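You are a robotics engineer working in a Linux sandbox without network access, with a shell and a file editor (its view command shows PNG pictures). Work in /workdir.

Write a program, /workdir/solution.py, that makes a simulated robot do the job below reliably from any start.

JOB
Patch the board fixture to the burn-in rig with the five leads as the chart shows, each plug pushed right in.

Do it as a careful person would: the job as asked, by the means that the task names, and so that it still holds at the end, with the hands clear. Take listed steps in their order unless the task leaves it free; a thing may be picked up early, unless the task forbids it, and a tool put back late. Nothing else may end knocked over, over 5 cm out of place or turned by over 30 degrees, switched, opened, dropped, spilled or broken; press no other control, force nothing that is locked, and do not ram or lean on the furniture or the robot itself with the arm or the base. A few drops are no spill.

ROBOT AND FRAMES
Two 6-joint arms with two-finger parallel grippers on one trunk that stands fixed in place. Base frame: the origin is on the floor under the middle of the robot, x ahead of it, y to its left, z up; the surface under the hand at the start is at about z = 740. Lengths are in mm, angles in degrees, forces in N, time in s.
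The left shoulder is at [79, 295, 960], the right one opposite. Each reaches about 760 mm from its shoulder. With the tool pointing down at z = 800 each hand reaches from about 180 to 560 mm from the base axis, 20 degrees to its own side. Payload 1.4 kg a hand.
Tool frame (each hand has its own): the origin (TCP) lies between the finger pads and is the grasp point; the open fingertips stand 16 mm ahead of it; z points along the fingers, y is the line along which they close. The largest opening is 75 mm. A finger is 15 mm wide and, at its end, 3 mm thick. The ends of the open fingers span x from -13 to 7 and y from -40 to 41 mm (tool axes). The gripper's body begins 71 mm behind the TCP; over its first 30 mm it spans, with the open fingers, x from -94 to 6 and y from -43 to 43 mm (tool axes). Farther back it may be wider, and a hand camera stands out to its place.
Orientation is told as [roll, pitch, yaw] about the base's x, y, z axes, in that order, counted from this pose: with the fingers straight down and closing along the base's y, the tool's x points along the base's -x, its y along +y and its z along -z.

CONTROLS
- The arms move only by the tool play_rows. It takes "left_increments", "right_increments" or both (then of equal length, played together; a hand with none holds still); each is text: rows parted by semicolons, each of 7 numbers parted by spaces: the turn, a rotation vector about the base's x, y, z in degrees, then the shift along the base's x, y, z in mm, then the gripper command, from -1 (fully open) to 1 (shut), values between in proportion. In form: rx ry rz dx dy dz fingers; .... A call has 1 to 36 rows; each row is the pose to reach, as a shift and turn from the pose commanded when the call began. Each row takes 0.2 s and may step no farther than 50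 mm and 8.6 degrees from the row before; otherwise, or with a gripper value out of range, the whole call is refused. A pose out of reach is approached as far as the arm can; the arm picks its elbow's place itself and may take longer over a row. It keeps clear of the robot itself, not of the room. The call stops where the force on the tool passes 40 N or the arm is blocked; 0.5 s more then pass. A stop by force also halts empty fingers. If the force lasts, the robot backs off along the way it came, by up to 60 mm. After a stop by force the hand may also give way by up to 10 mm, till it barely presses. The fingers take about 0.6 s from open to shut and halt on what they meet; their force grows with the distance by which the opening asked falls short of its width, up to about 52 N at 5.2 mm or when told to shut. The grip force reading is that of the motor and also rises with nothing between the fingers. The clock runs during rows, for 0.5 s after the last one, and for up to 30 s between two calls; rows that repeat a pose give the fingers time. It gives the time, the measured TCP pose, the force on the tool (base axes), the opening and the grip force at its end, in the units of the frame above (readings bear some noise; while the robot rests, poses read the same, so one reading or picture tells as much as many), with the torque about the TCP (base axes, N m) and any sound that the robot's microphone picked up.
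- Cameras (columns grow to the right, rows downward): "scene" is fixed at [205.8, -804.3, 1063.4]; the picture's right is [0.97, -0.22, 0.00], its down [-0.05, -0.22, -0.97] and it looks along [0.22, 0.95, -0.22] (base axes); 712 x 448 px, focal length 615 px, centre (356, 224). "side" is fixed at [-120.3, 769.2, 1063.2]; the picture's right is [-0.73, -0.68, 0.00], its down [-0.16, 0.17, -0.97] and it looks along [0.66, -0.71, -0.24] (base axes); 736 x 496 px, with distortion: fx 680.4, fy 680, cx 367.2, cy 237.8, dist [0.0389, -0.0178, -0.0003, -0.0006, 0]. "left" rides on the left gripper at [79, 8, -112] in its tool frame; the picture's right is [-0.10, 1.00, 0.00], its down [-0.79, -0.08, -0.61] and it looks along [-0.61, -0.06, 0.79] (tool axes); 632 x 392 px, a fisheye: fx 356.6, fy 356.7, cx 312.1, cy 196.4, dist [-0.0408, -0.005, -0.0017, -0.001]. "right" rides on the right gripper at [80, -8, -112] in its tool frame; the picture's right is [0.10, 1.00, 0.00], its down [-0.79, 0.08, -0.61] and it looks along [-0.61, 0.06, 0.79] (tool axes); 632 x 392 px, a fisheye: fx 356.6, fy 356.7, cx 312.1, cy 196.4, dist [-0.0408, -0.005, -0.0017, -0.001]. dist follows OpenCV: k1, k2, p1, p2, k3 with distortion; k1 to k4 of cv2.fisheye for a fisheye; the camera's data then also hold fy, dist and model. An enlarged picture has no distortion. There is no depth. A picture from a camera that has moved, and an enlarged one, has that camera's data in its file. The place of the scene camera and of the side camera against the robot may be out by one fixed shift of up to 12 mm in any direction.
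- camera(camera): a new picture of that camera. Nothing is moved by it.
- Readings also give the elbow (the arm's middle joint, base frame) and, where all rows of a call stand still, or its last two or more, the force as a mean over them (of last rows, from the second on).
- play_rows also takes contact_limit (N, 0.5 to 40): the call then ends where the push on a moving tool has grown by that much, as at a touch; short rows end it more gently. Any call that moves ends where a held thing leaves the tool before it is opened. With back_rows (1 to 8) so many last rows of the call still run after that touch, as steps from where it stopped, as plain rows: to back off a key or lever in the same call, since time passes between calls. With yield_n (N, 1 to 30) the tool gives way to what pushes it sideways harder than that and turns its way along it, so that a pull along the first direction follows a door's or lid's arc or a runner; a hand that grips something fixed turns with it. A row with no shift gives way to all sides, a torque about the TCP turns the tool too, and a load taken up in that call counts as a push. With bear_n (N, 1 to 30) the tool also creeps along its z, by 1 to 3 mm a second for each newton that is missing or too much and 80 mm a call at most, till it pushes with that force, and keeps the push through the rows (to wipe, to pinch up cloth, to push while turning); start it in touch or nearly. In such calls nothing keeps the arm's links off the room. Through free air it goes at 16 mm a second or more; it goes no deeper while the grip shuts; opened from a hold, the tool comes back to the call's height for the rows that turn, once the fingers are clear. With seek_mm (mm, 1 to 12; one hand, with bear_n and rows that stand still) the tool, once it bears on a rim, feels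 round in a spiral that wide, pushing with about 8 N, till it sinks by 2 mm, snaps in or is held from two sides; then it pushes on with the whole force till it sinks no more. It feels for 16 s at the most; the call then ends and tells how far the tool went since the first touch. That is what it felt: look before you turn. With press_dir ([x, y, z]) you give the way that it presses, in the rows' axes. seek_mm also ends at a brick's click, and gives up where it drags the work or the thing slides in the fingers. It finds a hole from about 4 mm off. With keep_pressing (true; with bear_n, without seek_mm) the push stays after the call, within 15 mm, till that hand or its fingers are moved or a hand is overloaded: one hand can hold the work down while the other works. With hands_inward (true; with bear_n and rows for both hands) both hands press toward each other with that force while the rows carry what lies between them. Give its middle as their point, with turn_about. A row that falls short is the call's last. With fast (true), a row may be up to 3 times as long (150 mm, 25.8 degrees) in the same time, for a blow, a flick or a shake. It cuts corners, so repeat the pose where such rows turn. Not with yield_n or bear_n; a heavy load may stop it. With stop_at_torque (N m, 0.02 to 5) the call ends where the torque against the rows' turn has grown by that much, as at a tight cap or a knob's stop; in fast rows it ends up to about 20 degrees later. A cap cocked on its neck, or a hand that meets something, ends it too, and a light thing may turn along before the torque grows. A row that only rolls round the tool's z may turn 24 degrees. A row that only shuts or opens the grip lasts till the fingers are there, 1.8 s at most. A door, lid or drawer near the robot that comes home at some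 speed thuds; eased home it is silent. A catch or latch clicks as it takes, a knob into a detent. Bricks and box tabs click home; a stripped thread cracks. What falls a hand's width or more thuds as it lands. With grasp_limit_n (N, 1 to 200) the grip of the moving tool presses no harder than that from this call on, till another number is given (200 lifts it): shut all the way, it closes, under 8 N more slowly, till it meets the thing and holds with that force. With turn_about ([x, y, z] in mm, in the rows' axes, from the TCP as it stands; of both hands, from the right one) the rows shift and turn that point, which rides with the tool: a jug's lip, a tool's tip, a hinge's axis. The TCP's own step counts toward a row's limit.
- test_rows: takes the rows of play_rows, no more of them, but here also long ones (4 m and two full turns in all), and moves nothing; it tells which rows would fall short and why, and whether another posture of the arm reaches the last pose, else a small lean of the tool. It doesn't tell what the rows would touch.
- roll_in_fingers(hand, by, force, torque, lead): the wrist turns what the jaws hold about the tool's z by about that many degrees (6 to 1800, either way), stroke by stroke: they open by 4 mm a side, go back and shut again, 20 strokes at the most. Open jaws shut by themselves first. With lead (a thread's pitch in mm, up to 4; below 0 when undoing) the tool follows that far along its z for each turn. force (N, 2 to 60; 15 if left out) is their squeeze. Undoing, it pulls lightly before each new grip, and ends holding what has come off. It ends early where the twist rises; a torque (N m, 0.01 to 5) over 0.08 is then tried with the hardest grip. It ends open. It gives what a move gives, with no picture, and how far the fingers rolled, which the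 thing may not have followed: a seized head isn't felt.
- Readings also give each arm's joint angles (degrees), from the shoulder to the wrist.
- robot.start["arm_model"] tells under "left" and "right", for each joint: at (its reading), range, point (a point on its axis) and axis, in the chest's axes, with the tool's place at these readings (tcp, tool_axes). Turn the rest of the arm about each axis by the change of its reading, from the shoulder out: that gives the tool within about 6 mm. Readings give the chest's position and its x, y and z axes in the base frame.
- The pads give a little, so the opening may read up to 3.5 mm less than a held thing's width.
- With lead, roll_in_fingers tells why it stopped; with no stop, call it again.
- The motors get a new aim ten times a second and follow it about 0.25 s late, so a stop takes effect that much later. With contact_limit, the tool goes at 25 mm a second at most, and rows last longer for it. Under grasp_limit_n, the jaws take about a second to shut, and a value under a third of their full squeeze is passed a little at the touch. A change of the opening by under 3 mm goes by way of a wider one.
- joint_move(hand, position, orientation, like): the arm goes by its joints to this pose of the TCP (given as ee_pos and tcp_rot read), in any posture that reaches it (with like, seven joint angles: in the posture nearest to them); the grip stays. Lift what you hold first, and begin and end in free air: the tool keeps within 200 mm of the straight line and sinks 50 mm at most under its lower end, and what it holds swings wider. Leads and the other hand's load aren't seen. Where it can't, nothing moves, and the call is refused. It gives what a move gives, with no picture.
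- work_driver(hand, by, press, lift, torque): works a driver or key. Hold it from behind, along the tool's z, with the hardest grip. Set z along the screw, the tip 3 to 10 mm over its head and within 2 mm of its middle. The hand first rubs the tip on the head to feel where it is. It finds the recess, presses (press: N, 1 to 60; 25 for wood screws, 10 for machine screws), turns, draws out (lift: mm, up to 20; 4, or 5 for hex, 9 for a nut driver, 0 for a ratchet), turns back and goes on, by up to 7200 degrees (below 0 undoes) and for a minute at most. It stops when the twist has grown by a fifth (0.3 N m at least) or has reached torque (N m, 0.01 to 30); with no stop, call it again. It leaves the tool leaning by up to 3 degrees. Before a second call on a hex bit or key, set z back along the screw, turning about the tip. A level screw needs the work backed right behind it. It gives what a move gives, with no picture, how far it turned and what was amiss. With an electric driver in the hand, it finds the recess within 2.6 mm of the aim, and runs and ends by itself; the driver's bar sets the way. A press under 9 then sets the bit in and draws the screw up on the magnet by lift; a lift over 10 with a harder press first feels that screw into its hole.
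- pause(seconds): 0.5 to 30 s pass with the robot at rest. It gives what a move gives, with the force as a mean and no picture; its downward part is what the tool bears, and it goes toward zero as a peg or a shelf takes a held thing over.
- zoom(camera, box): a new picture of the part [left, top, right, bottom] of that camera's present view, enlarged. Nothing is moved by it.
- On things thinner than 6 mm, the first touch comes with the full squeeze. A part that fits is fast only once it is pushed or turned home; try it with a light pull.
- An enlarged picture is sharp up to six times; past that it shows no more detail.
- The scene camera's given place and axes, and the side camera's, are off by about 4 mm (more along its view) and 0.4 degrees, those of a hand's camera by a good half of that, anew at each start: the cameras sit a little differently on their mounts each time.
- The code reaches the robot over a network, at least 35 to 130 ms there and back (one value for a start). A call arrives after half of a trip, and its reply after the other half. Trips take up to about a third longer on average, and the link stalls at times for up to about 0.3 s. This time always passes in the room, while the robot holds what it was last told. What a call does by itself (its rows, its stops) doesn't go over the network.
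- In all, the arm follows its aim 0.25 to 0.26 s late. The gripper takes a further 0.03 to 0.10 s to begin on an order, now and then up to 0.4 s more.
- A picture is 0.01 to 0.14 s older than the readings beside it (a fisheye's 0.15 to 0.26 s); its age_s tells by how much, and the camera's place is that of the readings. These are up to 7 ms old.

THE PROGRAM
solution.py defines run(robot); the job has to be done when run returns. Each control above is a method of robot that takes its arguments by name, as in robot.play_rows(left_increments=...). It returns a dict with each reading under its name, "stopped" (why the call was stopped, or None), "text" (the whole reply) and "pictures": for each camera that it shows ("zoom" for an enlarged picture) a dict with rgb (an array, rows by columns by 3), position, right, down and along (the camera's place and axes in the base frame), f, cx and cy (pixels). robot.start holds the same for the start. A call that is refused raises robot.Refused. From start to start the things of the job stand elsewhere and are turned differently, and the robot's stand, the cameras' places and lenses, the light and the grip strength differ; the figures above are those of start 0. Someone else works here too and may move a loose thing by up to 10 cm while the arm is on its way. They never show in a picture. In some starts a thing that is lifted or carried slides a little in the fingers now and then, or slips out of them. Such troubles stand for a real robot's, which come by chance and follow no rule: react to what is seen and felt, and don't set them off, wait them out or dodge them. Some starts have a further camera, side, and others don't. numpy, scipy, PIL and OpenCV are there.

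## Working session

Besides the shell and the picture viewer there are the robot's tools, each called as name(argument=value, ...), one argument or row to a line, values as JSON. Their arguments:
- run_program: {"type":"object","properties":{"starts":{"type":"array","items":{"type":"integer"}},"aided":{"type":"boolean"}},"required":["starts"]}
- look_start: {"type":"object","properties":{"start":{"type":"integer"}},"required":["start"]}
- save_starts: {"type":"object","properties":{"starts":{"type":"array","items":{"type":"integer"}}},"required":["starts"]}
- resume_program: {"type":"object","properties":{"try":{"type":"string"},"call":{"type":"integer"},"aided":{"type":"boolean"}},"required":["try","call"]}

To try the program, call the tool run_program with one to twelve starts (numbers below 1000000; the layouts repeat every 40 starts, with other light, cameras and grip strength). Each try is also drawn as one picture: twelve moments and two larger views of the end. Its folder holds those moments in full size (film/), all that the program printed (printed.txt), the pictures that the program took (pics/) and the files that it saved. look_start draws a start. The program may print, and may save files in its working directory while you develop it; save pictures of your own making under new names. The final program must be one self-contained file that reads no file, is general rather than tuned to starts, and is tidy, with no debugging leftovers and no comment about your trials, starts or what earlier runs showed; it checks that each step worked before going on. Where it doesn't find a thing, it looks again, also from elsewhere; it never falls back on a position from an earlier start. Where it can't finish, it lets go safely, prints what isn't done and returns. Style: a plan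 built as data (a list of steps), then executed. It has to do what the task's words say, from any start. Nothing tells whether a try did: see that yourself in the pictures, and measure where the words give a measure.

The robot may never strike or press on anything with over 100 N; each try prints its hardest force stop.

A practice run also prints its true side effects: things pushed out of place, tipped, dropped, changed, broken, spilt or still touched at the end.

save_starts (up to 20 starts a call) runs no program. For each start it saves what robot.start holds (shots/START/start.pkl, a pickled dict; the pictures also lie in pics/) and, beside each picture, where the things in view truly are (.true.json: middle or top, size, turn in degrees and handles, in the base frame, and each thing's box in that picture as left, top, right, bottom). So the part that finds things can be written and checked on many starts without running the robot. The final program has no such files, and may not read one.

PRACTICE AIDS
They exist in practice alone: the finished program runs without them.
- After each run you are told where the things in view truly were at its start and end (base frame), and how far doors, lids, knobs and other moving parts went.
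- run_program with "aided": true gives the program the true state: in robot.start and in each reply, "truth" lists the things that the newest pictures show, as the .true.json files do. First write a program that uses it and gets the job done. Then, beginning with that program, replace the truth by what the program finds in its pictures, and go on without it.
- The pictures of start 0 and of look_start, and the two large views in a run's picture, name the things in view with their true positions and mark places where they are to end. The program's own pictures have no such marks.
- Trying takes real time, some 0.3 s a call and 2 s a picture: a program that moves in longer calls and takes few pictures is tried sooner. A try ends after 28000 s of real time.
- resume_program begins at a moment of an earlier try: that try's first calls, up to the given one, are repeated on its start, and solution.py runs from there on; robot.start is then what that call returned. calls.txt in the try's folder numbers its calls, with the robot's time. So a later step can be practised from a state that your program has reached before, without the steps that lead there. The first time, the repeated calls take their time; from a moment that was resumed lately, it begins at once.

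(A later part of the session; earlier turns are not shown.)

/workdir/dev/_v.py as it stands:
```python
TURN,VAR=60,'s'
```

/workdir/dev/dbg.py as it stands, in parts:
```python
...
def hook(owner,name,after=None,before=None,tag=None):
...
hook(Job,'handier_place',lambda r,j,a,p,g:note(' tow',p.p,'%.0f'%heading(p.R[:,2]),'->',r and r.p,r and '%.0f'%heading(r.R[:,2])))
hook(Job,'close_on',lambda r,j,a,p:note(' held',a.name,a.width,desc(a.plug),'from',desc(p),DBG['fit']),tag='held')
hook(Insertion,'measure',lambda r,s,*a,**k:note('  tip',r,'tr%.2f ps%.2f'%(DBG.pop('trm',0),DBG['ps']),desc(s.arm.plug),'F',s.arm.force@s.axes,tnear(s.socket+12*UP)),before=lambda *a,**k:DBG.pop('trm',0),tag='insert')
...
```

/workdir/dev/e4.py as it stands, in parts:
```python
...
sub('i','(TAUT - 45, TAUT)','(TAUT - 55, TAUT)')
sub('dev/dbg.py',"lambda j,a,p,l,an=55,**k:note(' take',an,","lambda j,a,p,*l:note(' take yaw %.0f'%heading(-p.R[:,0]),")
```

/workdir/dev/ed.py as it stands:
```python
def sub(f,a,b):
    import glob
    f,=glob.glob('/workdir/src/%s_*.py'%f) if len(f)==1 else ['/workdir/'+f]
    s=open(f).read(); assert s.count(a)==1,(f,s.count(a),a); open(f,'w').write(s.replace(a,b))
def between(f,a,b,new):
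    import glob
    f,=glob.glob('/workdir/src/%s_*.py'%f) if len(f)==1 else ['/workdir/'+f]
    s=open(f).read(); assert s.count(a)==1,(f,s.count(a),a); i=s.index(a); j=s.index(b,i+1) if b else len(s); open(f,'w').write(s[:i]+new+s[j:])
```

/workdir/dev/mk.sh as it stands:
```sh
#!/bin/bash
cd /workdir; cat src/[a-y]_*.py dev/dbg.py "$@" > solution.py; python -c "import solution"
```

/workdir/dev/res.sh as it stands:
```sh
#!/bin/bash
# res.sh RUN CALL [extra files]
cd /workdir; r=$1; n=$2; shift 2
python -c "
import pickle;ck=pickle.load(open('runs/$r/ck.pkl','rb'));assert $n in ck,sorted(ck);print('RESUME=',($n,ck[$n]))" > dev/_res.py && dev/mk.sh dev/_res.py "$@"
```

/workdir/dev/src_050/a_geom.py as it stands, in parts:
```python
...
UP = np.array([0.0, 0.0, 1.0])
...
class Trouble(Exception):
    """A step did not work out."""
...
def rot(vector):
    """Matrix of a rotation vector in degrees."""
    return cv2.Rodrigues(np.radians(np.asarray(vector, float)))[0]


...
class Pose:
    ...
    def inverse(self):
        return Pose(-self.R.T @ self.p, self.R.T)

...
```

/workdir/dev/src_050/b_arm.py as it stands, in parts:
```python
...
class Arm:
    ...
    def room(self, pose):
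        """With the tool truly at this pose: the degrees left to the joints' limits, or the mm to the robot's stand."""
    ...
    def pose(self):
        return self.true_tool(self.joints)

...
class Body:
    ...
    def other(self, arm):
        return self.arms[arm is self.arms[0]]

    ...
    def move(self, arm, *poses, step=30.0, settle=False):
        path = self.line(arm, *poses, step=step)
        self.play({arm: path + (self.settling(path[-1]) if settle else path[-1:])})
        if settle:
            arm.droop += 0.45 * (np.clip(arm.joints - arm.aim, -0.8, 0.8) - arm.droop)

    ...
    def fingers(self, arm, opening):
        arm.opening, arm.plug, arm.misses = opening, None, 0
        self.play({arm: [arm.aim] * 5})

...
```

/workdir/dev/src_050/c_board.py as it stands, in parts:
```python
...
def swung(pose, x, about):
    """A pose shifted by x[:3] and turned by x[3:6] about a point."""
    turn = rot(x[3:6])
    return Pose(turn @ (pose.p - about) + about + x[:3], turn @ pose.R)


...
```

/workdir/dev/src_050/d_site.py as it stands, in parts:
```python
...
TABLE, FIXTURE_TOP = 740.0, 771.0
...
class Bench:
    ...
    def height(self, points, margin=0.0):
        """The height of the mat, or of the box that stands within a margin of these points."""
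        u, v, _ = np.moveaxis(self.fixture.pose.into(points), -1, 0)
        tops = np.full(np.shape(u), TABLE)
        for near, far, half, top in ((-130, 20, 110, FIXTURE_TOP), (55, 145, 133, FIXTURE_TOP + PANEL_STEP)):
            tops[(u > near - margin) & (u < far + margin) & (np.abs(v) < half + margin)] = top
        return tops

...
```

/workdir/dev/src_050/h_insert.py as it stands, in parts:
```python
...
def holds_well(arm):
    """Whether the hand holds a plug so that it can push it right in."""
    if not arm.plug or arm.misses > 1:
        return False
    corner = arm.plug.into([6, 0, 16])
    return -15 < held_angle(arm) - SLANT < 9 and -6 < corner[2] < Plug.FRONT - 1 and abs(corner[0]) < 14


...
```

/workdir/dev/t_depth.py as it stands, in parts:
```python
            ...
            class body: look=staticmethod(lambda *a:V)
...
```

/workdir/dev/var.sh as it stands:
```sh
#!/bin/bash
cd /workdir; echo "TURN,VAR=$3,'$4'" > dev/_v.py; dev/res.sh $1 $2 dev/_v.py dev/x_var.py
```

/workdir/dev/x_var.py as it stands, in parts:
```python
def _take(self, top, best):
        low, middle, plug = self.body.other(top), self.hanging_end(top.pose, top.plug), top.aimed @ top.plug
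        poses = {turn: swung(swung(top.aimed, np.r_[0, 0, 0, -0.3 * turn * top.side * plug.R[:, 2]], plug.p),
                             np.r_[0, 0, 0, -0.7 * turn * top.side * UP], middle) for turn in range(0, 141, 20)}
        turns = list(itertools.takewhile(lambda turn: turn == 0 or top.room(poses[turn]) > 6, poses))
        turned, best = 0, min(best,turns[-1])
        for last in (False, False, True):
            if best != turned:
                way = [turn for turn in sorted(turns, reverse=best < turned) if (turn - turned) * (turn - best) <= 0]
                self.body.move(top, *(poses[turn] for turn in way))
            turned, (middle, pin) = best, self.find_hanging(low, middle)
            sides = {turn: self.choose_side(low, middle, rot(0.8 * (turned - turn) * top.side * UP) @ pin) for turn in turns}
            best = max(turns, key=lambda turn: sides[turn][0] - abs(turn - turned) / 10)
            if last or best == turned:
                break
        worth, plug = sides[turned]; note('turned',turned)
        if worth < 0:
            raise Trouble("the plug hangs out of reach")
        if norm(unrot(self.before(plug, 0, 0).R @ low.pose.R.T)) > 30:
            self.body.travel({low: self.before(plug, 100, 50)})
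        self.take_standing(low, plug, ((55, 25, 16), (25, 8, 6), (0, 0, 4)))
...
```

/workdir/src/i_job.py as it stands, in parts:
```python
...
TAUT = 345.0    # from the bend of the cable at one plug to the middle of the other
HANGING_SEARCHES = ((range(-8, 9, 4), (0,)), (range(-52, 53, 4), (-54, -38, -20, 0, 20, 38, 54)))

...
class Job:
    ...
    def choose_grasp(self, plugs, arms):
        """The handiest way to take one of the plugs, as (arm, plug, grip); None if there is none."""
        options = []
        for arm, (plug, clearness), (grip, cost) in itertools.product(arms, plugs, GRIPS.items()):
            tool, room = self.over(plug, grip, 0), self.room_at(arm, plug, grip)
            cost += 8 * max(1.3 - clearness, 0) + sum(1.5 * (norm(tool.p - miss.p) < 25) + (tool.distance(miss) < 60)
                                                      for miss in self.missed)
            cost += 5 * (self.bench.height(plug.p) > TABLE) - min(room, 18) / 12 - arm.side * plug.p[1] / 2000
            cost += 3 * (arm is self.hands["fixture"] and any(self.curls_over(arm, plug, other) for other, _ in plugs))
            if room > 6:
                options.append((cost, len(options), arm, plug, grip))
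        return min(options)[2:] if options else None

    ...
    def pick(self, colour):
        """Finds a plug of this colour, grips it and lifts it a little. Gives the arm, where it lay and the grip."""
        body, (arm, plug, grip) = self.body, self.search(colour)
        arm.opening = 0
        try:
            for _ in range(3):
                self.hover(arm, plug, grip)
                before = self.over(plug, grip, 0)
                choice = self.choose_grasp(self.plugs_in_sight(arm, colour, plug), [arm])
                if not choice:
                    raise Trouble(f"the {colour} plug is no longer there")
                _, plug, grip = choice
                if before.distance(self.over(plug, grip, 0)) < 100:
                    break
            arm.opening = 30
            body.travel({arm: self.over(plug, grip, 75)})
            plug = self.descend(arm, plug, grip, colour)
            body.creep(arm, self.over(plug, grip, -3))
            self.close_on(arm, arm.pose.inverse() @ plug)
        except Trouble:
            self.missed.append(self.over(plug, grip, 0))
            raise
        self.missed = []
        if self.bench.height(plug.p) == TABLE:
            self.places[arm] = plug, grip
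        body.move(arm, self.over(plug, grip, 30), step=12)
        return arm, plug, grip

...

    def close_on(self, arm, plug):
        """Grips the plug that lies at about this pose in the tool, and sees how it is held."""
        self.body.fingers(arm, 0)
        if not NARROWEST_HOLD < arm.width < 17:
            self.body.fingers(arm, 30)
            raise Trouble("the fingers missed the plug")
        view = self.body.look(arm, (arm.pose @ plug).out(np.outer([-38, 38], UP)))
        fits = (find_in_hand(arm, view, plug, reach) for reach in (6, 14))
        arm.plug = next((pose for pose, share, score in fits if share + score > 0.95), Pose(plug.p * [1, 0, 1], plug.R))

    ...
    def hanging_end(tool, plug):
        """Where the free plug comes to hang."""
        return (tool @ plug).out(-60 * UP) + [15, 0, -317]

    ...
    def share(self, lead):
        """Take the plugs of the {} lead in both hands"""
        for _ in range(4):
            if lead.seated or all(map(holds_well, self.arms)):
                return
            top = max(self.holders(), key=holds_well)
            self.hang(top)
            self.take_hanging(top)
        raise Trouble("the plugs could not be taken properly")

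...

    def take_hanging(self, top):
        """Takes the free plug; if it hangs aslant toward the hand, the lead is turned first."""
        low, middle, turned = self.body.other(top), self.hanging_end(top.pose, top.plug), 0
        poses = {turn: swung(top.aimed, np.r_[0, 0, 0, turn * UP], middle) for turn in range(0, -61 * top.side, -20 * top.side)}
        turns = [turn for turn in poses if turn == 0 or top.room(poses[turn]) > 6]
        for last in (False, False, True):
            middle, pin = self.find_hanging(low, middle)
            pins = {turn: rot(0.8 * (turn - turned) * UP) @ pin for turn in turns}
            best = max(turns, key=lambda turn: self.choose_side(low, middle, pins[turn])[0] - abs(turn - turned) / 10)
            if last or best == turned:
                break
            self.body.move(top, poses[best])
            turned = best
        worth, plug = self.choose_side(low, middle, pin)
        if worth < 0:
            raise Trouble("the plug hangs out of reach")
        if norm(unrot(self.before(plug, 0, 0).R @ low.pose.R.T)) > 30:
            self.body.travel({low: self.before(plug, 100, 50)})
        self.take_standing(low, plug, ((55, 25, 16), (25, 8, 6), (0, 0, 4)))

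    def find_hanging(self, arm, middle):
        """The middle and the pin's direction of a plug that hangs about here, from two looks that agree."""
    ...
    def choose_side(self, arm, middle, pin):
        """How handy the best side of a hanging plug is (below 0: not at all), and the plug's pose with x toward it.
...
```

resume_program(
  try="048_start43",
  call=116,
  aided=true,
)

```text
start 43: the program ran to its end; ended at 390 s after 48 calls; force stops 0; side effects: patch white lead a is still touched; patch white lead b is still touched; picture: runs/060_start43/film.png
truly, at the start (base frame, mm): red lead middle [370.0, -271.0, 743.0]; red plug middle [424.0, -182.0, 746.0], turned -58.0 degrees; red plug middle [382.0, -168.0, 746.0], turned -51.0 degrees; black lead middle [664.0, 386.0, 743.0]; black plug middle [715.0, 296.0, 746.0], turned -76.0 degrees; black plug middle [673.0, 282.0, 746.0], turned -67.0 degrees; yellow lead middle [429.0, 406.0, 745.0]; yellow plug middle [408.0, 304.0, 746.0], turned -115.0 degrees; yellow plug middle [368.0, 323.0, 746.0], turned -115.0 degrees; blue lead middle [432.0, 387.0, 744.0]; blue plug middle [498.0, 308.0, 746.0], turned -175.0 degrees; blue plug middle [459.0, 288.0, 746.0], turned 165.0 degrees; white lead middle [585.0, -255.0, 743.0]; white plug middle [556.0, -155.0, 746.0], turned -30.0 degrees; white plug middle [517.0, -176.0, 746.0], turned -26.0 degrees
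truly, at the end (base frame, mm): red lead middle [368.0, -272.0, 743.0]; red plug middle [424.0, -182.0, 746.0], turned 7.0 degrees; red plug middle [373.0, -169.0, 746.0], turned 114.0 degrees; black lead middle [664.0, 386.0, 743.0]; black plug middle [715.0, 296.0, 746.0], turned -76.0 degrees; black plug middle [673.0, 282.0, 746.0], turned -67.0 degrees; yellow lead middle [429.0, 406.0, 745.0]; yellow plug middle [408.0, 304.0, 746.0], turned -115.0 degrees; yellow plug middle [368.0, 323.0, 746.0], turned -115.0 degrees; blue lead middle [432.0, 387.0, 744.0]; blue plug middle [498.0, 308.0, 746.0], turned -175.0 degrees; blue plug middle [459.0, 288.0, 746.0], turned 165.0 degrees; white lead middle [352.0, 0.0, 1039.0]; white plug middle [369.0, -79.0, 1030.0], turned 29.0 degrees; white plug middle [369.0, 79.0, 1033.0], turned 5.0 degrees
80 carry 23/14 | 0-1  18/15 | 2-2  19/12 | 3-4 (short) (short)  12/13 | 4-1  16/9 [' yaw -55 tilt 3 az -26'] [' 80']
```

```bash
cd /workdir; dev/var.sh 048_start43 116 60 s
```

```text
(no output)
```

resume_program(
  try="048_start43",
  call=116,
  aided=true,
)

```text
start 43: the program ran to its end; ended at 390 s after 48 calls; force stops 0; side effects: patch white lead a is still touched; patch white lead b is still touched; picture: runs/061_start43/film.png
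truly, at the start (base frame, mm): red lead middle [370.0, -271.0, 743.0]; red plug middle [424.0, -182.0, 746.0], turned -58.0 degrees; red plug middle [382.0, -168.0, 746.0], turned -51.0 degrees; black lead middle [664.0, 386.0, 743.0]; black plug middle [715.0, 296.0, 746.0], turned -76.0 degrees; black plug middle [673.0, 282.0, 746.0], turned -67.0 degrees; yellow lead middle [429.0, 406.0, 745.0]; yellow plug middle [408.0, 304.0, 746.0], turned -115.0 degrees; yellow plug middle [368.0, 323.0, 746.0], turned -115.0 degrees; blue lead middle [432.0, 387.0, 744.0]; blue plug middle [498.0, 308.0, 746.0], turned -175.0 degrees; blue plug middle [459.0, 288.0, 746.0], turned 165.0 degrees; white lead middle [585.0, -255.0, 743.0]; white plug middle [556.0, -155.0, 746.0], turned -30.0 degrees; white plug middle [517.0, -176.0, 746.0], turned -26.0 degrees
truly, at the end (base frame, mm): red lead middle [368.0, -272.0, 743.0]; red plug middle [424.0, -182.0, 746.0], turned 7.0 degrees; red plug middle [373.0, -169.0, 746.0], turned 114.0 degrees; black lead middle [664.0, 386.0, 743.0]; black plug middle [715.0, 296.0, 746.0], turned -76.0 degrees; black plug middle [673.0, 282.0, 746.0], turned -67.0 degrees; yellow lead middle [429.0, 406.0, 745.0]; yellow plug middle [408.0, 304.0, 746.0], turned -115.0 degrees; yellow plug middle [368.0, 323.0, 746.0], turned -115.0 degrees; blue lead middle [432.0, 387.0, 744.0]; blue plug middle [498.0, 308.0, 746.0], turned -175.0 degrees; blue plug middle [459.0, 288.0, 746.0], turned 165.0 degrees; white lead middle [335.0, -4.0, 1050.0]; white plug middle [370.0, -78.0, 1033.0], turned 29.0 degrees; white plug middle [372.0, 75.0, 1031.0], turned -33.0 degrees
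60 carry 40/34 | 0-1  24/33 | 2-2  29/33 | 3-4 (short)  18/20 | 4-1  32/19 [' yaw -55 tilt 3 az -33'] [' 60']
```

```bash
cd /workdir; dev/var.sh 052_start45 57 60 s
```

```text
(no output)
```

resume_program(
  try="052_start45",
  call=57,
  aided=true,
)

```text
start 45: the program ran to its end; ended at 250 s after 47 calls; force stops 0; side effects: patch white lead a is still touched; patch white lead b is still touched; picture: runs/062_start45/film.png
truly, at the start (base frame, mm): red lead middle [380.0, -289.0, 743.0]; red plug middle [349.0, -190.0, 746.0], turned -9.0 degrees; red plug middle [311.0, -212.0, 746.0], turned -2.0 degrees; black lead middle [557.0, 362.0, 743.0]; black plug middle [542.0, 259.0, 746.0], turned -114.0 degrees; black plug middle [501.0, 275.0, 746.0], turned -105.0 degrees; yellow lead middle [308.0, 313.0, 743.0]; yellow plug middle [340.0, 214.0, 746.0], turned -59.0 degrees; yellow plug middle [296.0, 210.0, 746.0], turned -88.0 degrees; blue lead middle [393.0, 326.0, 743.0]; blue plug middle [447.0, 238.0, 746.0], turned -64.0 degrees; blue plug middle [405.0, 224.0, 746.0], turned -98.0 degrees; white lead middle [513.0, -277.0, 743.0]; white plug middle [529.0, -175.0, 746.0], turned -56.0 degrees; white plug middle [485.0, -177.0, 746.0], turned -52.0 degrees; patch chart middle [704.0, 59.0, 873.0], turned -94.0 degrees
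truly, at the end (base frame, mm): red lead middle [380.0, -289.0, 743.0]; red plug middle [349.0, -190.0, 746.0], turned -9.0 degrees; red plug middle [311.0, -212.0, 746.0], turned -2.0 degrees; black lead middle [557.0, 362.0, 743.0]; black plug middle [542.0, 259.0, 746.0], turned -114.0 degrees; black plug middle [501.0, 275.0, 746.0], turned -105.0 degrees; yellow lead middle [308.0, 313.0, 743.0]; yellow plug middle [340.0, 214.0, 746.0], turned -59.0 degrees; yellow plug middle [296.0, 210.0, 746.0], turned -88.0 degrees; blue lead middle [393.0, 326.0, 743.0]; blue plug middle [447.0, 238.0, 746.0], turned -64.0 degrees; blue plug middle [405.0, 224.0, 746.0], turned -98.0 degrees; white lead middle [409.0, -10.0, 1083.0]; white plug middle [363.0, 80.0, 1029.0], turned 18.0 degrees; white plug middle [358.0, -79.0, 1013.0], turned 30.0 degrees; patch chart middle [704.0, 59.0, 873.0], turned -94.0 degrees
60 carry -37/78 | 0-1  -42/32 | 2-2  -48/36 | 3-4  -42/29 | 4-1  -54/52 [' yaw -55 tilt 3 az -50'] [' 60']
```

```bash
cd /workdir; dev/var.sh 052_start45 57 140 s
```

```text
(no output)
```

resume_program(
  try="052_start45",
  call=57,
  aided=true,
)

```text
start 45: the program ran to its end; ended at 251 s after 47 calls; force stops 0; side effects: patch white lead a is still touched; patch white lead b is still touched; picture: runs/063_start45/film.png
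truly, at the start (base frame, mm): red lead middle [380.0, -289.0, 743.0]; red plug middle [349.0, -190.0, 746.0], turned -9.0 degrees; red plug middle [311.0, -212.0, 746.0], turned -2.0 degrees; black lead middle [557.0, 362.0, 743.0]; black plug middle [542.0, 259.0, 746.0], turned -114.0 degrees; black plug middle [501.0, 275.0, 746.0], turned -105.0 degrees; yellow lead middle [308.0, 313.0, 743.0]; yellow plug middle [340.0, 214.0, 746.0], turned -59.0 degrees; yellow plug middle [296.0, 210.0, 746.0], turned -88.0 degrees; blue lead middle [393.0, 326.0, 743.0]; blue plug middle [447.0, 238.0, 746.0], turned -64.0 degrees; blue plug middle [405.0, 224.0, 746.0], turned -98.0 degrees; white lead middle [513.0, -277.0, 743.0]; white plug middle [529.0, -175.0, 746.0], turned -56.0 degrees; white plug middle [485.0, -177.0, 746.0], turned -52.0 degrees; patch chart middle [704.0, 59.0, 873.0], turned -94.0 degrees
truly, at the end (base frame, mm): red lead middle [380.0, -289.0, 743.0]; red plug middle [349.0, -190.0, 746.0], turned -9.0 degrees; red plug middle [311.0, -212.0, 746.0], turned -2.0 degrees; black lead middle [557.0, 362.0, 743.0]; black plug middle [542.0, 259.0, 746.0], turned -114.0 degrees; black plug middle [501.0, 275.0, 746.0], turned -105.0 degrees; yellow lead middle [308.0, 313.0, 743.0]; yellow plug middle [340.0, 214.0, 746.0], turned -59.0 degrees; yellow plug middle [296.0, 210.0, 746.0], turned -88.0 degrees; blue lead middle [393.0, 326.0, 743.0]; blue plug middle [447.0, 238.0, 746.0], turned -64.0 degrees; blue plug middle [405.0, 224.0, 746.0], turned -98.0 degrees; white lead middle [410.0, -14.0, 1083.0]; white plug middle [369.0, 74.0, 1030.0], turned 56.0 degrees; white plug middle [357.0, -78.0, 1013.0], turned 30.0 degrees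; patch chart middle [704.0, 59.0, 873.0], turned -94.0 degrees
140 carry -23/86 | 0-1  -38/26 | 2-2  -46/31 | 3-4  -37/23 | 4-1  -52/50 [' yaw -55 tilt 2 az 17'] ['140']
```

```bash
cd /workdir; dev/var.sh 048_start43 116 140 s
```

```text
(no output)
```

resume_program(
  try="048_start43",
  call=116,
  aided=true,
)

```text
start 43: the program ran to its end; ended at 393 s after 48 calls; force stops 0; side effects: patch white lead a is still touched; patch white lead b is still touched; picture: runs/064_start43/film.png
truly, at the start (base frame, mm): red lead middle [370.0, -271.0, 743.0]; red plug middle [424.0, -182.0, 746.0], turned -58.0 degrees; red plug middle [382.0, -168.0, 746.0], turned -51.0 degrees; black lead middle [664.0, 386.0, 743.0]; black plug middle [715.0, 296.0, 746.0], turned -76.0 degrees; black plug middle [673.0, 282.0, 746.0], turned -67.0 degrees; yellow lead middle [429.0, 406.0, 745.0]; yellow plug middle [408.0, 304.0, 746.0], turned -115.0 degrees; yellow plug middle [368.0, 323.0, 746.0], turned -115.0 degrees; blue lead middle [432.0, 387.0, 744.0]; blue plug middle [498.0, 308.0, 746.0], turned -175.0 degrees; blue plug middle [459.0, 288.0, 746.0], turned 165.0 degrees; white lead middle [585.0, -255.0, 743.0]; white plug middle [556.0, -155.0, 746.0], turned -30.0 degrees; white plug middle [517.0, -176.0, 746.0], turned -26.0 degrees
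truly, at the end (base frame, mm): red lead middle [368.0, -272.0, 743.0]; red plug middle [424.0, -182.0, 746.0], turned 7.0 degrees; red plug middle [373.0, -169.0, 746.0], turned 114.0 degrees; black lead middle [664.0, 386.0, 743.0]; black plug middle [715.0, 296.0, 746.0], turned -76.0 degrees; black plug middle [673.0, 282.0, 746.0], turned -67.0 degrees; yellow lead middle [429.0, 406.0, 745.0]; yellow plug middle [408.0, 304.0, 746.0], turned -115.0 degrees; yellow plug middle [368.0, 323.0, 746.0], turned -115.0 degrees; blue lead middle [432.0, 387.0, 744.0]; blue plug middle [498.0, 308.0, 746.0], turned -175.0 degrees; blue plug middle [459.0, 288.0, 746.0], turned 165.0 degrees; white lead middle [369.0, 1.0, 1035.0]; white plug middle [368.0, -78.0, 1030.0], turned 29.0 degrees; white plug middle [371.0, 80.0, 1033.0], turned 59.0 degrees
140 carry 3/7 | 0-1  9/8 | 2-2  8/6 | 3-4 (short) (short)  6/8 | 4-1  3/8 [' yaw -55 tilt 3 az 22'] ['140']
```

```bash
cd /workdir/dev; python - <<'E'
from ed import *
between('i','''    def take_hanging(self, top):''','''        if worth < 0:''','''    def take_hanging(self, top, best):
        """Takes the free plug with the lead turned by this much, or else so that the plug doesn't lean to the hand."""
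        low, middle, held = self.body.other(top), self.hanging_end(top.pose, top.plug), top.aimed @ top.plug
        poses = {turn: swung(swung(top.aimed, np.r_[0, 0, 0, -0.3 * turn * top.side * held.R[:, 2]], held.p),
                             np.r_[0, 0, 0, -0.7 * turn * top.side * UP], middle) for turn in range(0, 141, 20)}
        turns = list(itertools.takewhile(lambda turn: turn == 0 or top.room(poses[turn]) > 6, poses))
        turned, best = 0, min(best, turns[-1])
        for _ in range(3):
            if best != turned:
                way = [turn for turn in turns if (turn - turned) * (turn - best) <= 0]
                self.body.move(top, *(poses[turn] for turn in sorted(way, reverse=best < turned)))
            turned, (middle, pin) = best, self.find_hanging(low, middle)
            sides = {turn: self.choose_side(low, middle, rot(0.8 * (turned - turn) * top.side * UP) @ pin)
                     for turn in turns}
            best = max(turns, key=lambda turn: sides[turn][0] - abs(turn - turned) / 10)
            if best == turned:
                break
        worth, plug = sides[turned]
''')
sub('i','''            self.take_hanging(top)
''','''            self.take_hanging(top, UNTWIST if top is self.hands["fixture"] and holds_well(top) else 0)
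''')
sub('i','''HANGING_SEARCHES =''','''UNTWIST = 120   # the turn of a lead that hangs from the fixture's hand, so that its own curl can't tip its arch over
HANGING_SEARCHES =''')
sub('i','''            cost += 3 * (arm is''','''            cost += 2 * (arm is''')
sub('i','''            self.close_on(arm, arm.pose.inverse() @ plug)
        except''','''            # A finger that has landed on a neighbouring plug drags that aside as it opens again.
            self.close_on(arm, arm.pose.inverse() @ plug, 58 if self.bench.height(plug.p) == TABLE else 30)
        except''')
sub('i','''    def close_on(self, arm, plug):''','''    def close_on(self, arm, plug, reopening=30):''')
sub('i','''            self.body.fingers(arm, 30)
            raise Trouble("the fingers missed''','''            self.body.fingers(arm, reopening)
            raise Trouble("the fingers missed''')
sub('dev/dbg.py',"hook(Job,'close_on',lambda r,j,a,p:","hook(Job,'close_on',lambda r,j,a,p,*x:")
E
cd ..; dev/res.sh 052_start46 166
```

```text
(no output)
```

resume_program(
  try="052_start46",
  call=166,
  aided=true,
)

```text
start 46: the program ran to its end; ended at 1331 s after 366 calls; force stops 0; side effects: none; picture: runs/065_start46/film.png
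truly, at the start (base frame, mm): red lead middle [397.0, -377.0, 743.0]; red plug middle [419.0, -275.0, 746.0], turned -39.0 degrees; red plug middle [375.0, -275.0, 746.0], turned -32.0 degrees; black lead middle [515.0, 218.0, 743.0]; black plug middle [590.0, 146.0, 746.0], turned -53.0 degrees; black plug middle [553.0, 121.0, 746.0], turned -58.0 degrees; yellow lead middle [384.0, 330.0, 744.0]; yellow plug middle [361.0, 221.0, 746.0], turned 5.0 degrees; yellow plug middle [321.0, 258.0, 746.0], turned -28.0 degrees; blue lead middle [416.0, 329.0, 744.0]; blue plug middle [462.0, 238.0, 746.0], turned -151.0 degrees; blue plug middle [424.0, 226.0, 746.0], turned -78.0 degrees; white lead middle [507.0, -332.0, 743.0]; white plug middle [534.0, -231.0, 746.0], turned -62.0 degrees; white plug middle [490.0, -229.0, 746.0], turned -58.0 degrees
truly, at the end (base frame, mm): red lead middle [436.0, 111.0, 840.0]; red plug middle [403.0, 50.0, 784.0], turned -21.0 degrees; red plug middle [505.0, 78.0, 808.0], turned 52.0 degrees; black lead middle [450.0, -8.0, 804.0]; black plug middle [403.0, -30.0, 784.0], turned 158.0 degrees; black plug middle [505.0, 6.0, 808.0], turned 137.0 degrees; yellow lead middle [483.0, 13.0, 859.0]; yellow plug middle [505.0, -66.0, 808.0], turned 139.0 degrees; yellow plug middle [403.0, 10.0, 784.0], turned 158.0 degrees; blue lead middle [450.0, -25.0, 822.0]; blue plug middle [505.0, -30.0, 808.0], turned 136.0 degrees; blue plug middle [403.0, -110.0, 784.0], turned 159.0 degrees; white lead middle [458.0, -80.0, 884.0]; white plug middle [505.0, -138.0, 808.0], turned 46.0 degrees; white plug middle [403.0, -70.0, 784.0], turned -22.0 degrees
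[251] Pick up the blue lead: the fingers missed the plug
[529] All leads are patched as the chart shows.
[529] VERDICT 10 seen; OK
```

```bash
cd /workdir/dev; timeout 400 python t_arch.py 065 2>&1 | cut -c1-150; grep -v "standing\|   tip\|STOP\|side " ../runs/065_start46/notes.txt | cut -c1-150 | sed -n 10,60p; cd ..; cat src/a_geom.py src/c_board.py src/d_site.py src/e_plug.py src/f_chart.py | head -420
```

```text
r black  carry   -1   7 | rig   -5  10 | over    4   6 | done    4   8 | end    5   8 065_start46 top=fix
r blue   carry  -37  78 | rig   48  54 | over   37  24 | done   38  26 | end   38  26 065_start46 top=fix
r white  carry    8  86 | rig   12  84 | over   25  89 | done   22  88 | end   22  88 065_start46 top=rig
r yellow carry  -30  83 | rig   43  68 | over   49  68 | done   50  63 | end   50  63 065_start46 top=fix
 188 CONNECT_RIG black
 211 CONNECT_FIXTURE black
 229 FETCH blue
 240  lying 14 [415.5 223.9 740. ] -77 dip0 q1.59 sh0.80 sc0.79 T:blu [6.5 1.1 6. ] t90
 240  grasp left [415.5 223.9 740. ] (55.0, 0)
 243  lying 14 [407.8 223.  735.7] -76 dip-0 q1.58 sh0.82 sc0.76 T:blu [14.2  2.  10.3] t90
 243  grasp left [407.8 223.  735.7] (55.0, 0)
 246  lying 22 [406.6 220.6 737.7] -76 dip0 q1.64 sh0.89 sc0.76 T:blu [15.4  4.4  8.3] t90
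 248  lying 7 [407.  221.3 741. ] -76 dip-0 q1.64 sh0.84 sc0.80 T:blu [15.   3.7  5. ] t90
 251 ## Pick up the blue lead: the fingers missed the plug
 251 RECOVER
 258 FETCH blue
 261  lying 14 [460.4 245.4 738.7] -63 dip-0 q1.61 sh0.85 sc0.76 T:blu [7.6 1.6 7.3] t90
 262  lying 14 [487.8 251.8 731.8] -65 dip0 q1.65 sh0.87 sc0.78 T:blu [ 5.2 -0.8 14.2] t90
 262  grasp left [460.4 245.4 738.7] (55.0, -8)
 265  lying 14 [453.9 244.8 736.1] -63 dip-0 q1.73 sh0.94 sc0.79 T:blu [14.1  2.2  9.9] t90
 266  lying 14 [479.  249.6 738. ] -64 dip-0 q1.67 sh0.91 sc0.76 T:blu [-11.   -2.6   8. ] t90
 266  grasp left [453.9 244.8 736.1] (55.0, 0)
 269  lying 22 [453.6 242.5 737.8] -63 dip0 q1.65 sh0.87 sc0.78 T:blu [14.4  4.5  8.2] t90
 271  lying 7 [453.8 243.5 740.7] -62 dip-0 q1.71 sh0.89 sc0.83 T:blu [14.2  3.5  5.3] t90
 274  held left 10.9 [-2.1 -0.2 15.5] a55 s-1 r-0 from [-2.8  1.3 16. ] a55 s-0 r-0 sh0.67 sc0.76
 276 SHARE blue
 276 HANG
 286  take yaw 55 tilt 3 az 25
 294  held right 10.9 [ 0.1  0.1 21.3] a56 s-1 r0 from [ 1.7  1.9 17.9] a55 s0 r0 sh0.76 sc0.67
 294 SHAPE blue
 298 CONNECT_RIG blue
 319 CONNECT_FIXTURE blue
 337 FETCH yellow
 340  lying 14 [347.8 214.5 739.4] -168 dip-0 q1.55 sh0.75 sc0.80 T:yel [9.2 1.5 6.6] t90
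 341  lying 14 [323.  254.6 732.6] -166 dip-0 q1.57 sh0.78 sc0.79 T:yel [10.  -1.6 13.4] t90
 341  grasp left [323.  254.6 732.6] (75, 0)
 344  lying 14 [344.1 216.9 741.4] -168 dip0 q1.63 sh0.84 sc0.79 T:yel [12.9 -0.9  4.6] t90
 345  lying 14 [320.6 254.4 742. ] -166 dip-0 q1.59 sh0.81 sc0.78 T:yel [12.4 -1.4  4. ] t90
 345  grasp left [320.6 254.4 742. ] (75, 0)
 348  lying 22 [319.7 252.4 742.7] -166 dip-0 q1.67 sh0.85 sc0.82 T:yel [13.3  0.6  3.3] t90
 350  lying 7 [319.1 251.4 744. ] -166 dip0 q1.57 sh0.80 sc0.78 T:yel [13.9  1.6  2. ] t90
 353  held left 11.2 [ 0.1  0.  15.9] a76 s1 r1 from [ 0.9  0.7 13.2] a75 s0 r-0 sh0.53 sc0.64
 354  tow [319.1 251.4 744. ] -166 -> [260. 250. 744.] -165
 363  lying 14 [334.3 200.5 731.6] -136 dip-0 q1.50 sh0.71 sc0.79 T:yel [ 9.7 -0.5 14.4] t90
 364  lying 14 [271.4 252.5 741.7] -148 dip-0 q1.67 sh0.87 sc0.80 T:yel [8.6 1.5 4.3] t90
 364  grasp left [271.4 252.5 741.7] (55.0, 0)
 367  lying 14 [328.7 198.8 737.9] -136 dip-0 q1.62 sh0.86 sc0.76 T:yel [15.3  1.2  8.1] t90
 368  lying 14 [264.4 253.8 739.6] -148 dip-0 q1.57 sh0.81 sc0.76 T:yel [15.6  0.2  6.4] t90
 368  grasp left [264.4 253.8 739.6] (55.0, 0)
 371  lying 22 [263.8 251.8 740.5] -148 dip-0 q1.70 sh0.90 sc0.80 T:yel [16.2  2.2  5.5] t90
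 373  lying 7 [264.2 251.4 743.5] -148 dip-0 q1.67 sh0.82 sc0.85 T:yel [15.8  2.6  2.5] t90
 376  held left 10.9 [ 1.1 -0.2 17.6] a56 s-1 r0 from [ 1.4  1.4 16.8] a55 s0 r-0 sh0.60 sc0.79
 378 SHARE yellow
 378 HANG
 388  take yaw 55 tilt 3 az -4
import contextlib
import itertools

import cv2
import numpy as np
from scipy import ndimage
from scipy.optimize import least_squares
from scipy.spatial.transform import Rotation

HANDS = ("left", "right")
UP = np.array([0.0, 0.0, 1.0])
TOOL_DOWN = np.diag([-1.0, 1.0, -1.0])


class Trouble(Exception):
    """A step did not work out."""


# ---------------------------------------------------------------- geometry

def rot(vector):
    """Matrix of a rotation vector in degrees."""
    return cv2.Rodrigues(np.radians(np.asarray(vector, float)))[0]


def unrot(matrix):
    return Rotation.from_matrix(matrix).as_rotvec(degrees=True)


def unit(vector):
    vector = np.asarray(vector, float)
    return vector / np.maximum(np.linalg.norm(vector, axis=-1, keepdims=True), 1e-9)


def norm(vector):
    return float(np.linalg.norm(vector))


def wrap(angle):
    return (angle + 180.0) % 360.0 - 180.0


def heading(vector):
    return float(np.degrees(np.arctan2(vector[1], vector[0])))


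def level(yaw):
    return rot([0, 0, yaw])[:, 0]


def slanted(yaw, slant):
    """Tool axes with the fingers raised by slant from straight down toward yaw."""
    return rot([0, 0, yaw]) @ rot([0, -slant, 0]) @ TOOL_DOWN


class Pose:
    """A frame: its origin p and its axes R (as columns) in the parent frame."""

    def __init__(self, p=(0, 0, 0), R=np.eye(3)):
        self.p, self.R = np.array(p, float), np.array(R, float)

    def __matmul__(self, other):
        return Pose(self.p + self.R @ other.p, self.R @ other.R)

    def inverse(self):
        return Pose(-self.R.T @ self.p, self.R.T)

    def out(self, points):
        return np.asarray(points, float) @ self.R.T + self.p

    def into(self, points):
        return (np.asarray(points, float) - self.p) @ self.R

    def moved(self, shift, turn=(0, 0, 0)):
        return Pose(self.p + shift, rot(turn) @ self.R)

    def toward(self, other, share):
        return self.moved(share * (other.p - self.p), share * unrot(other.R @ self.R.T))

    def distance(self, other):
        """The length of the way to another pose, a degree of turn counting as 4.5 mm."""
        return max(norm(other.p - self.p), 4.5 * norm(unrot(other.R @ self.R.T)))


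class View:
    """A picture with its lens and the camera's pose."""

    def __init__(self, picture):
        axes = np.array([picture["right"], picture["down"], picture["along"]], float).T
        self.told = self.pose = Pose(picture["position"], Rotation.from_matrix(axes).as_matrix())
        self.focal = np.array([picture["f"], picture.get("fy", picture["f"])], float)
        self.centre = np.array([picture["cx"], picture["cy"]], float)
        self.dist = np.array(picture["dist"], float) if picture.get("model") == "fisheye" else None
        self.rgb = np.ascontiguousarray(picture["rgb"])
        self.size = np.array(self.rgb.shape[1::-1])
        self.clear = np.ones(self.rgb.shape[:2], np.uint8)      # 0 where the gripper is in the way

    def _bend(self, angle):
        return 1 + sum(k * angle ** (2 * i + 2) for i, k in enumerate(self.dist))

    def pixels(self, local):
        """Pixels of points given in the camera's frame."""
        flat, depth = local[..., :2], local[..., 2:]
        if self.dist is None:
            return flat / np.maximum(depth, 1e-3) * self.focal + self.centre
        radius = np.maximum(np.linalg.norm(flat, axis=-1, keepdims=True), 1e-9)
        angle = np.minimum(np.arctan2(radius, depth), 1.5)
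        return flat / radius * angle * self._bend(angle) * self.focal + self.centre

    def project(self, points):
        return self.pixels(self.pose.into(points))

    def rays(self, pixels):
        """Unit directions of pixels in the camera's frame."""
        flat = (np.asarray(pixels, float) - self.centre) / self.focal
        if self.dist is None:
            return unit(np.concatenate([flat, np.ones_like(flat[..., :1])], -1))
        angle = radius = np.linalg.norm(flat, axis=-1, keepdims=True)
        for _ in range(6):
            angle = radius / self._bend(angle)
        return np.concatenate([unit(flat) * np.sin(angle), np.cos(angle)], -1)

    def on_height(self, pixels, z):
        ray = self.rays(pixels) @ self.pose.R.T
        return self.pose.p + ray * (z - self.pose.p[2]) / np.minimum(ray[..., 2:], -1e-3)

    def inside(self, pixels, margin=2):
        return ((pixels > margin) & (pixels < self.size - margin)).all(-1)

    def shows(self, pixels, margin=2):
        columns, rows = np.moveaxis(np.clip(pixels, 0, self.size - 1).astype(int), -1, 0)
        return self.inside(pixels, margin) & (self.clear[rows, columns] > 0)

    def smooth(self, sigma):
        return cv2.GaussianBlur(self.rgb.astype(np.float32), (0, 0), sigma)

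    def burnt(self, pixels):
        """Whether the picture is burnt out to plain white at these pixels."""
        return sample(self.smooth(1.0), pixels).mean(-1) > 245

    def flattened(self, plane, rows, columns):
        """The picture as a map of a frame's x-y plane, where it shows that, and the map's points."""
        grid = np.meshgrid(rows, columns, [0.0], indexing="ij")
        points = plane.out(np.stack(grid, -1)[:, :, 0])
        pixels = self.project(points)
        visible = self.shows(pixels) & (self.pose.into(points)[..., 2] > 20)
        return sample(self.smooth(0.5), pixels), visible, points


def sample(image, pixels):
    """Values of an image at fractional pixels."""
    pixels = np.asarray(pixels, np.float32) - 0.5
    grid = pixels.reshape(-1, pixels.shape[-2], 2)
    values = cv2.remap(image, grid, None, cv2.INTER_LINEAR, borderMode=cv2.BORDER_REPLICATE)
    return values.reshape(pixels.shape[:-1] + image.shape[2:])


# ---------------------------------------------------------------- fitting outlines

def jacobian(function, x, step=0.02):
    base = function(x)
    return base, np.stack([(function(x + step * e) - base) / step for e in np.eye(len(x))], -1)


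def edge_strength(image, pixels, normals, signs, offsets):
    """How much of an edge lies at each offset along the normals.

    Sign 1: brighter outward, -1: darker outward, 0: any change of colour, 2: a bright line.
    """
    spots = pixels[:, None] + normals[:, None] * offsets[None, :, None]
    outer, inner = sample(image, spots + normals[:, None]), sample(image, spots - normals[:, None])
    change, signs = outer - inner, signs[:, None]
    strength = np.where(signs == 0, np.sqrt((change ** 2).mean(-1)), change.mean(-1) * signs)
    if (signs == 2).any():
        line = (2 * sample(image, spots) - outer - inner).mean(-1)
        strength = np.where(signs == 2, line, strength)
    return strength


def fit_outline(view, outline, signs, x, spread, reaches, faint=3.0, usable=True):
    """Draws the parameters of outline(x) -> (pixels, normals) onto the picture's edges.

    Gives the parameters, their covariance and which points found their edge.
    """
    x, first, image = np.array(x, float), np.array(x, float), view.smooth(0.8)
    prior = np.diag(np.asarray(spread, float) ** -2.0)
    for reach in reaches:
        pixels, normals = outline(x)
        offsets = np.arange(-reach - 0.5, reach + 0.6, 0.25)
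        strength = edge_strength(image, pixels, normals, signs, offsets)
        rows, inner = np.arange(len(pixels)), strength[:, 1:-1]
        peaks = (inner >= strength[:, :-2]) & (inner > strength[:, 2:])
        worth = np.sqrt(np.maximum(inner, 0)) * peaks * np.exp(-(offsets[1:-1] / reach) ** 2 / 2)
        best = worth.argmax(1) + 1
        before, top, after = (strength[rows, best + k] for k in (-1, 0, 1))
        found = offsets[best] + 0.125 * (after - before) / np.maximum(2 * top - before - after, 1e-3)
        seen = (worth.max(1) > faint ** 0.5) & view.inside(pixels, reach + 2) & usable
        miss, jac = jacobian(lambda y: ((outline(y)[0] - pixels) * normals).sum(1) - found, x)
        step = np.zeros(len(x))
        for scale in np.geomspace(reach, max(0.35, reach / 8), 8):
            weight = seen / (1 + ((miss + jac @ step) / scale) ** 2) ** 2 / 0.8 ** 2
            information = jac.T @ (jac * weight[:, None]) + prior
            step = -np.linalg.solve(information, jac.T @ (weight * miss) + prior @ (x - first))
        x += step
    return x, np.linalg.inv(information), seen & (np.abs(miss + jac @ step) < 1.0)


def best_shift(view, pixels, normals, signs, reach, stride):
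    """The shift in the picture that lays an outline best on edges, and its score."""
    image = np.log(view.smooth(0.7 * stride + 0.3) + 20)
    steps = np.arange(-(reach // stride), reach // stride + 1) * stride
    shifts = np.stack(np.meshgrid(steps, steps), -1).reshape(-1, 2)
    spots, across = pixels[None] + shifts[:, None], normals[None] * stride
    change = sample(image, spots + across) - sample(image, spots - across)
    strength = np.where(signs == 0, np.abs(change).mean(-1), change.mean(-1) * np.sign(signs))
    score = (np.tanh(strength / 0.12) * view.inside(spots)).mean(1)
    return shifts[score.argmax()], score.max()


def circle(count):
    angles = np.arange(count) * 2 * np.pi / count
    return np.c_[np.cos(angles), np.sin(angles), np.zeros(count)]


# ---------------------------------------------------------------- the two socket panels

PANEL_STEP = 25.0   # the rig's face above the fixture's


class Panel:
    """A row of labelled sockets; origin in the middle one, x away from the labels, z up."""

    DISC, RING, LABEL_AT, LABEL_SIZE = 7.4, 2.6, -18.0, np.array([10.15, 33.1, 0.0])

    def __init__(self, count, pitch, inward):
        self.count, self.pose, self.inward = count, None, inward    # the sign of x toward the other panel
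        self.sockets = np.outer(np.arange(count) - count // 2, [0.0, pitch, 0.0])
        points, normals, signs = [circle(20) * self.DISC], [circle(20)], [1] * 20
        for normal, many in zip(circle(4), (8, 4, 8, 4)):
            along = np.outer(np.linspace(-0.4, 0.4, many), np.cross(UP, normal))
            points.append((normal / 2 + along) * self.LABEL_SIZE + [self.LABEL_AT, 0, 0])
            normals.append(np.tile(normal, (many, 1)))
            signs += [-1] * many
        self.points = (self.sockets[:, None] + np.vstack(points)).reshape(-1, 3)
        self.normals = np.tile(np.vstack(normals), (count, 1))
        self.signs = np.tile(signs, count)
        self.words, self.legibility = [None] * count, np.zeros(count)

    def socket(self, index):
        return self.pose.out(self.sockets[index])

    def note_labels(self, view):
        """Keeps the sharpest picture so far of the word on each label."""
        for k, socket in enumerate(self.sockets):
            label = self.pose @ Pose(socket + [self.LABEL_AT, 0, 0], rot([0, 0, 180]))
            image, visible, points = view.flattened(label, np.arange(-4.2, 4.3, 0.2), np.arange(-15.8, 15.9, 0.2))
            corners = view.project(points[[0, 0, -1], [0, -1, 0]])
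            legibility = norm(corners[1] - corners[0]) * norm(corners[2] - corners[0]) * visible.all()
            legibility *= 1.01 - (image.max(-1) > 252).mean()
            if legibility > self.legibility[k]:
                grey = image.mean(-1)
                rows, columns = np.nonzero(grey < np.percentile(grey, [3, 90]).mean())
                self.words[k] = grey[max(rows.min() - 3, 0):rows.max() + 4, max(columns.min() - 2, 0):columns.max() + 3]
                self.legibility[k] = legibility

    def bareness(self, view):
        """How well each socket matches the looks of an empty one: a dark disc with a bright ring round the hole."""
        steps = np.arange(-10, 10.1, 0.5)
        radii = np.hypot(*np.meshgrid(steps, steps))
        empty = cv2.GaussianBlur(np.float32((radii > self.DISC) | (np.abs(radii - self.RING) < 0.5)), (0, 0), 1.2)
        images = (view.flattened(self.pose @ Pose(socket), steps, steps)[0].mean(-1) for socket in self.sockets)
        return np.array([np.corrcoef(image[radii < 10], empty[radii < 10])[0, 1] for image in images])

    def outline(self, view, pose):
        """Pixels and outward normals of discs and labels, with the panel at pose in the camera."""
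        pixels = view.pixels(pose.out(self.points))
        along = view.pixels(pose.out(self.points + 0.1 * np.cross(UP, self.normals))) - pixels
        return pixels, unit(along[:, ::-1] * [-1, 1])


def outlines(view, panels, poses):
    return [np.vstack(part) for part in zip(*(p.outline(view, pose) for p, pose in zip(panels, poses)))]


def share_found(view, pixels, signs, found):
    """The share that was found of as much of the panels' outline as the picture can show."""
    showing = view.shows(pixels, 4) & ~((signs < 0) & view.burnt(pixels))
    return found.sum() / max((showing | found).sum(), 30)


def find_rows(view, z):
    """Rows of evenly spaced dark discs, as lists of pixels from right to left."""
    image, visible, points = view.flattened(Pose(z * UP), np.arange(200, 800), np.arange(-420, 420))
    grey = cv2.GaussianBlur(np.log(image.mean(-1) + 20), (0, 0), 0.8)
    steps = [ndimage.shift(grey, -10.5 * d[:2], order=1) - ndimage.shift(grey, -4.8 * d[:2], order=1)
             for d in circle(12)]
    response = np.sort(steps, 0)[:4].mean(0) * ndimage.minimum_filter(visible, 21)
    response = cv2.GaussianBlur(response, (0, 0), 1.5)
    peaks = (response == ndimage.maximum_filter(response, 15)) & (response > 0.04)
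    spots, rows = points[peaks], {}
    for i, j in itertools.permutations(range(len(spots)), 2):
        step = spots[j] - spots[i]
        if not (27 < norm(step) < 52 and step[1] > abs(step[0])):
            continue
        chain = [i, j]
        for _ in range(2):
            while True:
                gaps = np.linalg.norm(spots - 2 * spots[chain[-1]] + spots[chain[-2]], axis=1)
                if gaps.min() > 4.5:
                    break
                chain.append(gaps.argmin())
            chain.reverse()
        rows[tuple(chain)] = response[peaks][chain].sum()
    return [view.project(spots[list(c)]) for c in sorted(rows, key=rows.get, reverse=True)]


def swung(pose, x, about):
    """A pose shifted by x[:3] and turned by x[3:6] about a point."""
    turn = rot(x[3:6])
    return Pose(turn @ (pose.p - about) + about + x[:3], turn @ pose.R)


def track(view, panels, reach, spread=(8, 8, 8, 2, 2, 2), first=2.0):
    """Corrects the view's pose on the panels; gives the share of their outline that was found."""
    seen_from = [view.pose.inverse() @ panel.pose for panel in panels]
    signs = np.concatenate([panel.signs for panel in panels])
    sockets = np.vstack([p.out(panel.sockets) for p, panel in zip(seen_from, panels)])
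    middle = sockets[np.argsort(np.abs(view.pixels(sockets) - view.size / 2).sum(1))[:3]].mean(0)
    per_mm = view.focal[0] / middle[2]

    def outline(x):
        return outlines(view, panels, [swung(p, x, middle) for p in seen_from])

    pixels, normals = outline(np.zeros(6))
    near = view.shows(pixels, 0)
    if near.sum() < 30:
        return 0.0, None
    stride = max(1.5, 0.5 * per_mm)
    shift = best_shift(view, pixels[near], normals[near], signs[near], reach * per_mm, stride)[0]
    start = np.r_[shift / per_mm, 0, 0, 0, 0]
    reaches = np.maximum(np.geomspace(first, 0.3, 6) * per_mm, 1.5)
    x, cov, found = fit_outline(view, outline, signs, start, spread, reaches,
                                usable=view.shows(outline(start)[0]))
    view.pose = panels[0].pose @ swung(seen_from[0], x, middle).inverse()
    return share_found(view, outline(x)[0], signs, found), (middle + x[:3], cov)


def place_panels(view, panels, poses, rows=()):
    """Fits both panels' poses to a view, first to these rows of discs if any are given.

    Gives the fixture's pose, the rig's place and turn against it, their weights and the share found.
    """
    gap = poses[0].inverse() @ poses[1]
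    start = np.r_[np.zeros(6), gap.p[:2], PANEL_STEP, heading(gap.R[:, 0])]
    spread = np.array([30, 30, 30, 6, 6, 6, 30, 30, 0.3, 5])

    def placed(x):
        fixture = swung(poses[0], x, poses[0].p)
        return fixture, fixture @ Pose(x[6:9], rot([0, 0, x[9]]))

    def misses(x):
        pixels = [view.project(p.out(panel.sockets)) - row for p, panel, row in zip(placed(x), panels, rows)]
        return np.r_[np.vstack(pixels).ravel(), (x - start) / spread]

    def outline(x):
        return outlines(view, panels, [view.pose.inverse() @ p for p in placed(x)])

    signs = np.concatenate([panel.signs for panel in panels])
    x, cov, found = fit_outline(view, outline, signs, least_squares(misses, start).x if rows else start, spread,
                                (3, 2, 1.5, 1.5))
    return placed(x)[0], x[6:], 1 / np.diag(cov)[6:], share_found(view, outline(x)[0], signs, found)


# ---------------------------------------------------------------- the bench

TABLE, FIXTURE_TOP = 740.0, 771.0
CHART_FOOT, CHART_LEAN, CHART_WIDTH = 208.0, 36.0, 420.0     # the foot is counted from the fixture's sockets


class Bench:
    """Where the panels stand and how the arms err, fitted to views of the panels."""

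    def __init__(self, body):
        self.body, self.sightings, self.gaps = body, [], []
        self.fixture, self.rig = self.panels = Panel(5, 40.0, 1), Panel(7, 36.0, -1)
        self.chart = None   # the middle of its foot, x away from the robot

    def count(self, arm):
        return sum(sighting[0] is arm for sighting in self.sightings)

    def height(self, points, margin=0.0):
        """The height of the mat, or of the box that stands within a margin of these points."""
        u, v, _ = np.moveaxis(self.fixture.pose.into(points), -1, 0)
        tops = np.full(np.shape(u), TABLE)
        for near, far, half, top in ((-130, 20, 110, FIXTURE_TOP), (55, 145, 133, FIXTURE_TOP + PANEL_STEP)):
            tops[(u > near - margin) & (u < far + margin) & (np.abs(v) < half + margin)] = top
        return tops

    def in_chart(self, points, margin=0.0):
        """Whether points lie behind the chart's face or within a margin of it."""
        u, v, z = np.moveaxis(self.chart.into(points), -1, 0)
        return (np.abs(v) < CHART_WIDTH / 2 + margin) & (u + margin > z * np.tan(np.radians(CHART_LEAN)))

    def note(self, arm, view, middle, cov):
        """Takes up a view whose pose has been tracked on the panels."""
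        cov = cov + np.diag([1.0, 1.0, 1.0, 0.2, 0.2, 0.2]) ** 2
        self.sightings.append((arm, arm.joints, arm.weight_torques(arm.joints),
                               self.fixture.pose.inverse() @ view.pose, middle,
                               np.linalg.cholesky(np.linalg.inv(cov)).T))

    def place(self, origin, yaw):
        weights = np.array([weight for _, weight in self.gaps])
        gap = np.average([gap for gap, _ in self.gaps], axis=0, weights=weights)
        self.fixture.pose = Pose(origin, rot([0, 0, yaw]))
        self.rig.pose = self.fixture.pose @ Pose(gap[:3], rot([0, 0, gap[3]]))

    def refit(self):
        arms, rad = self.body.arms, np.pi / 180
        x = np.r_[self.fixture.pose.p, heading(self.fixture.pose.R[:, 0]), arms[0].errors, arms[1].errors]
        prior = np.r_[x[:2], FIXTURE_TOP, x[3], Arm.ERROR_PRIOR, Arm.ERROR_PRIOR]
```

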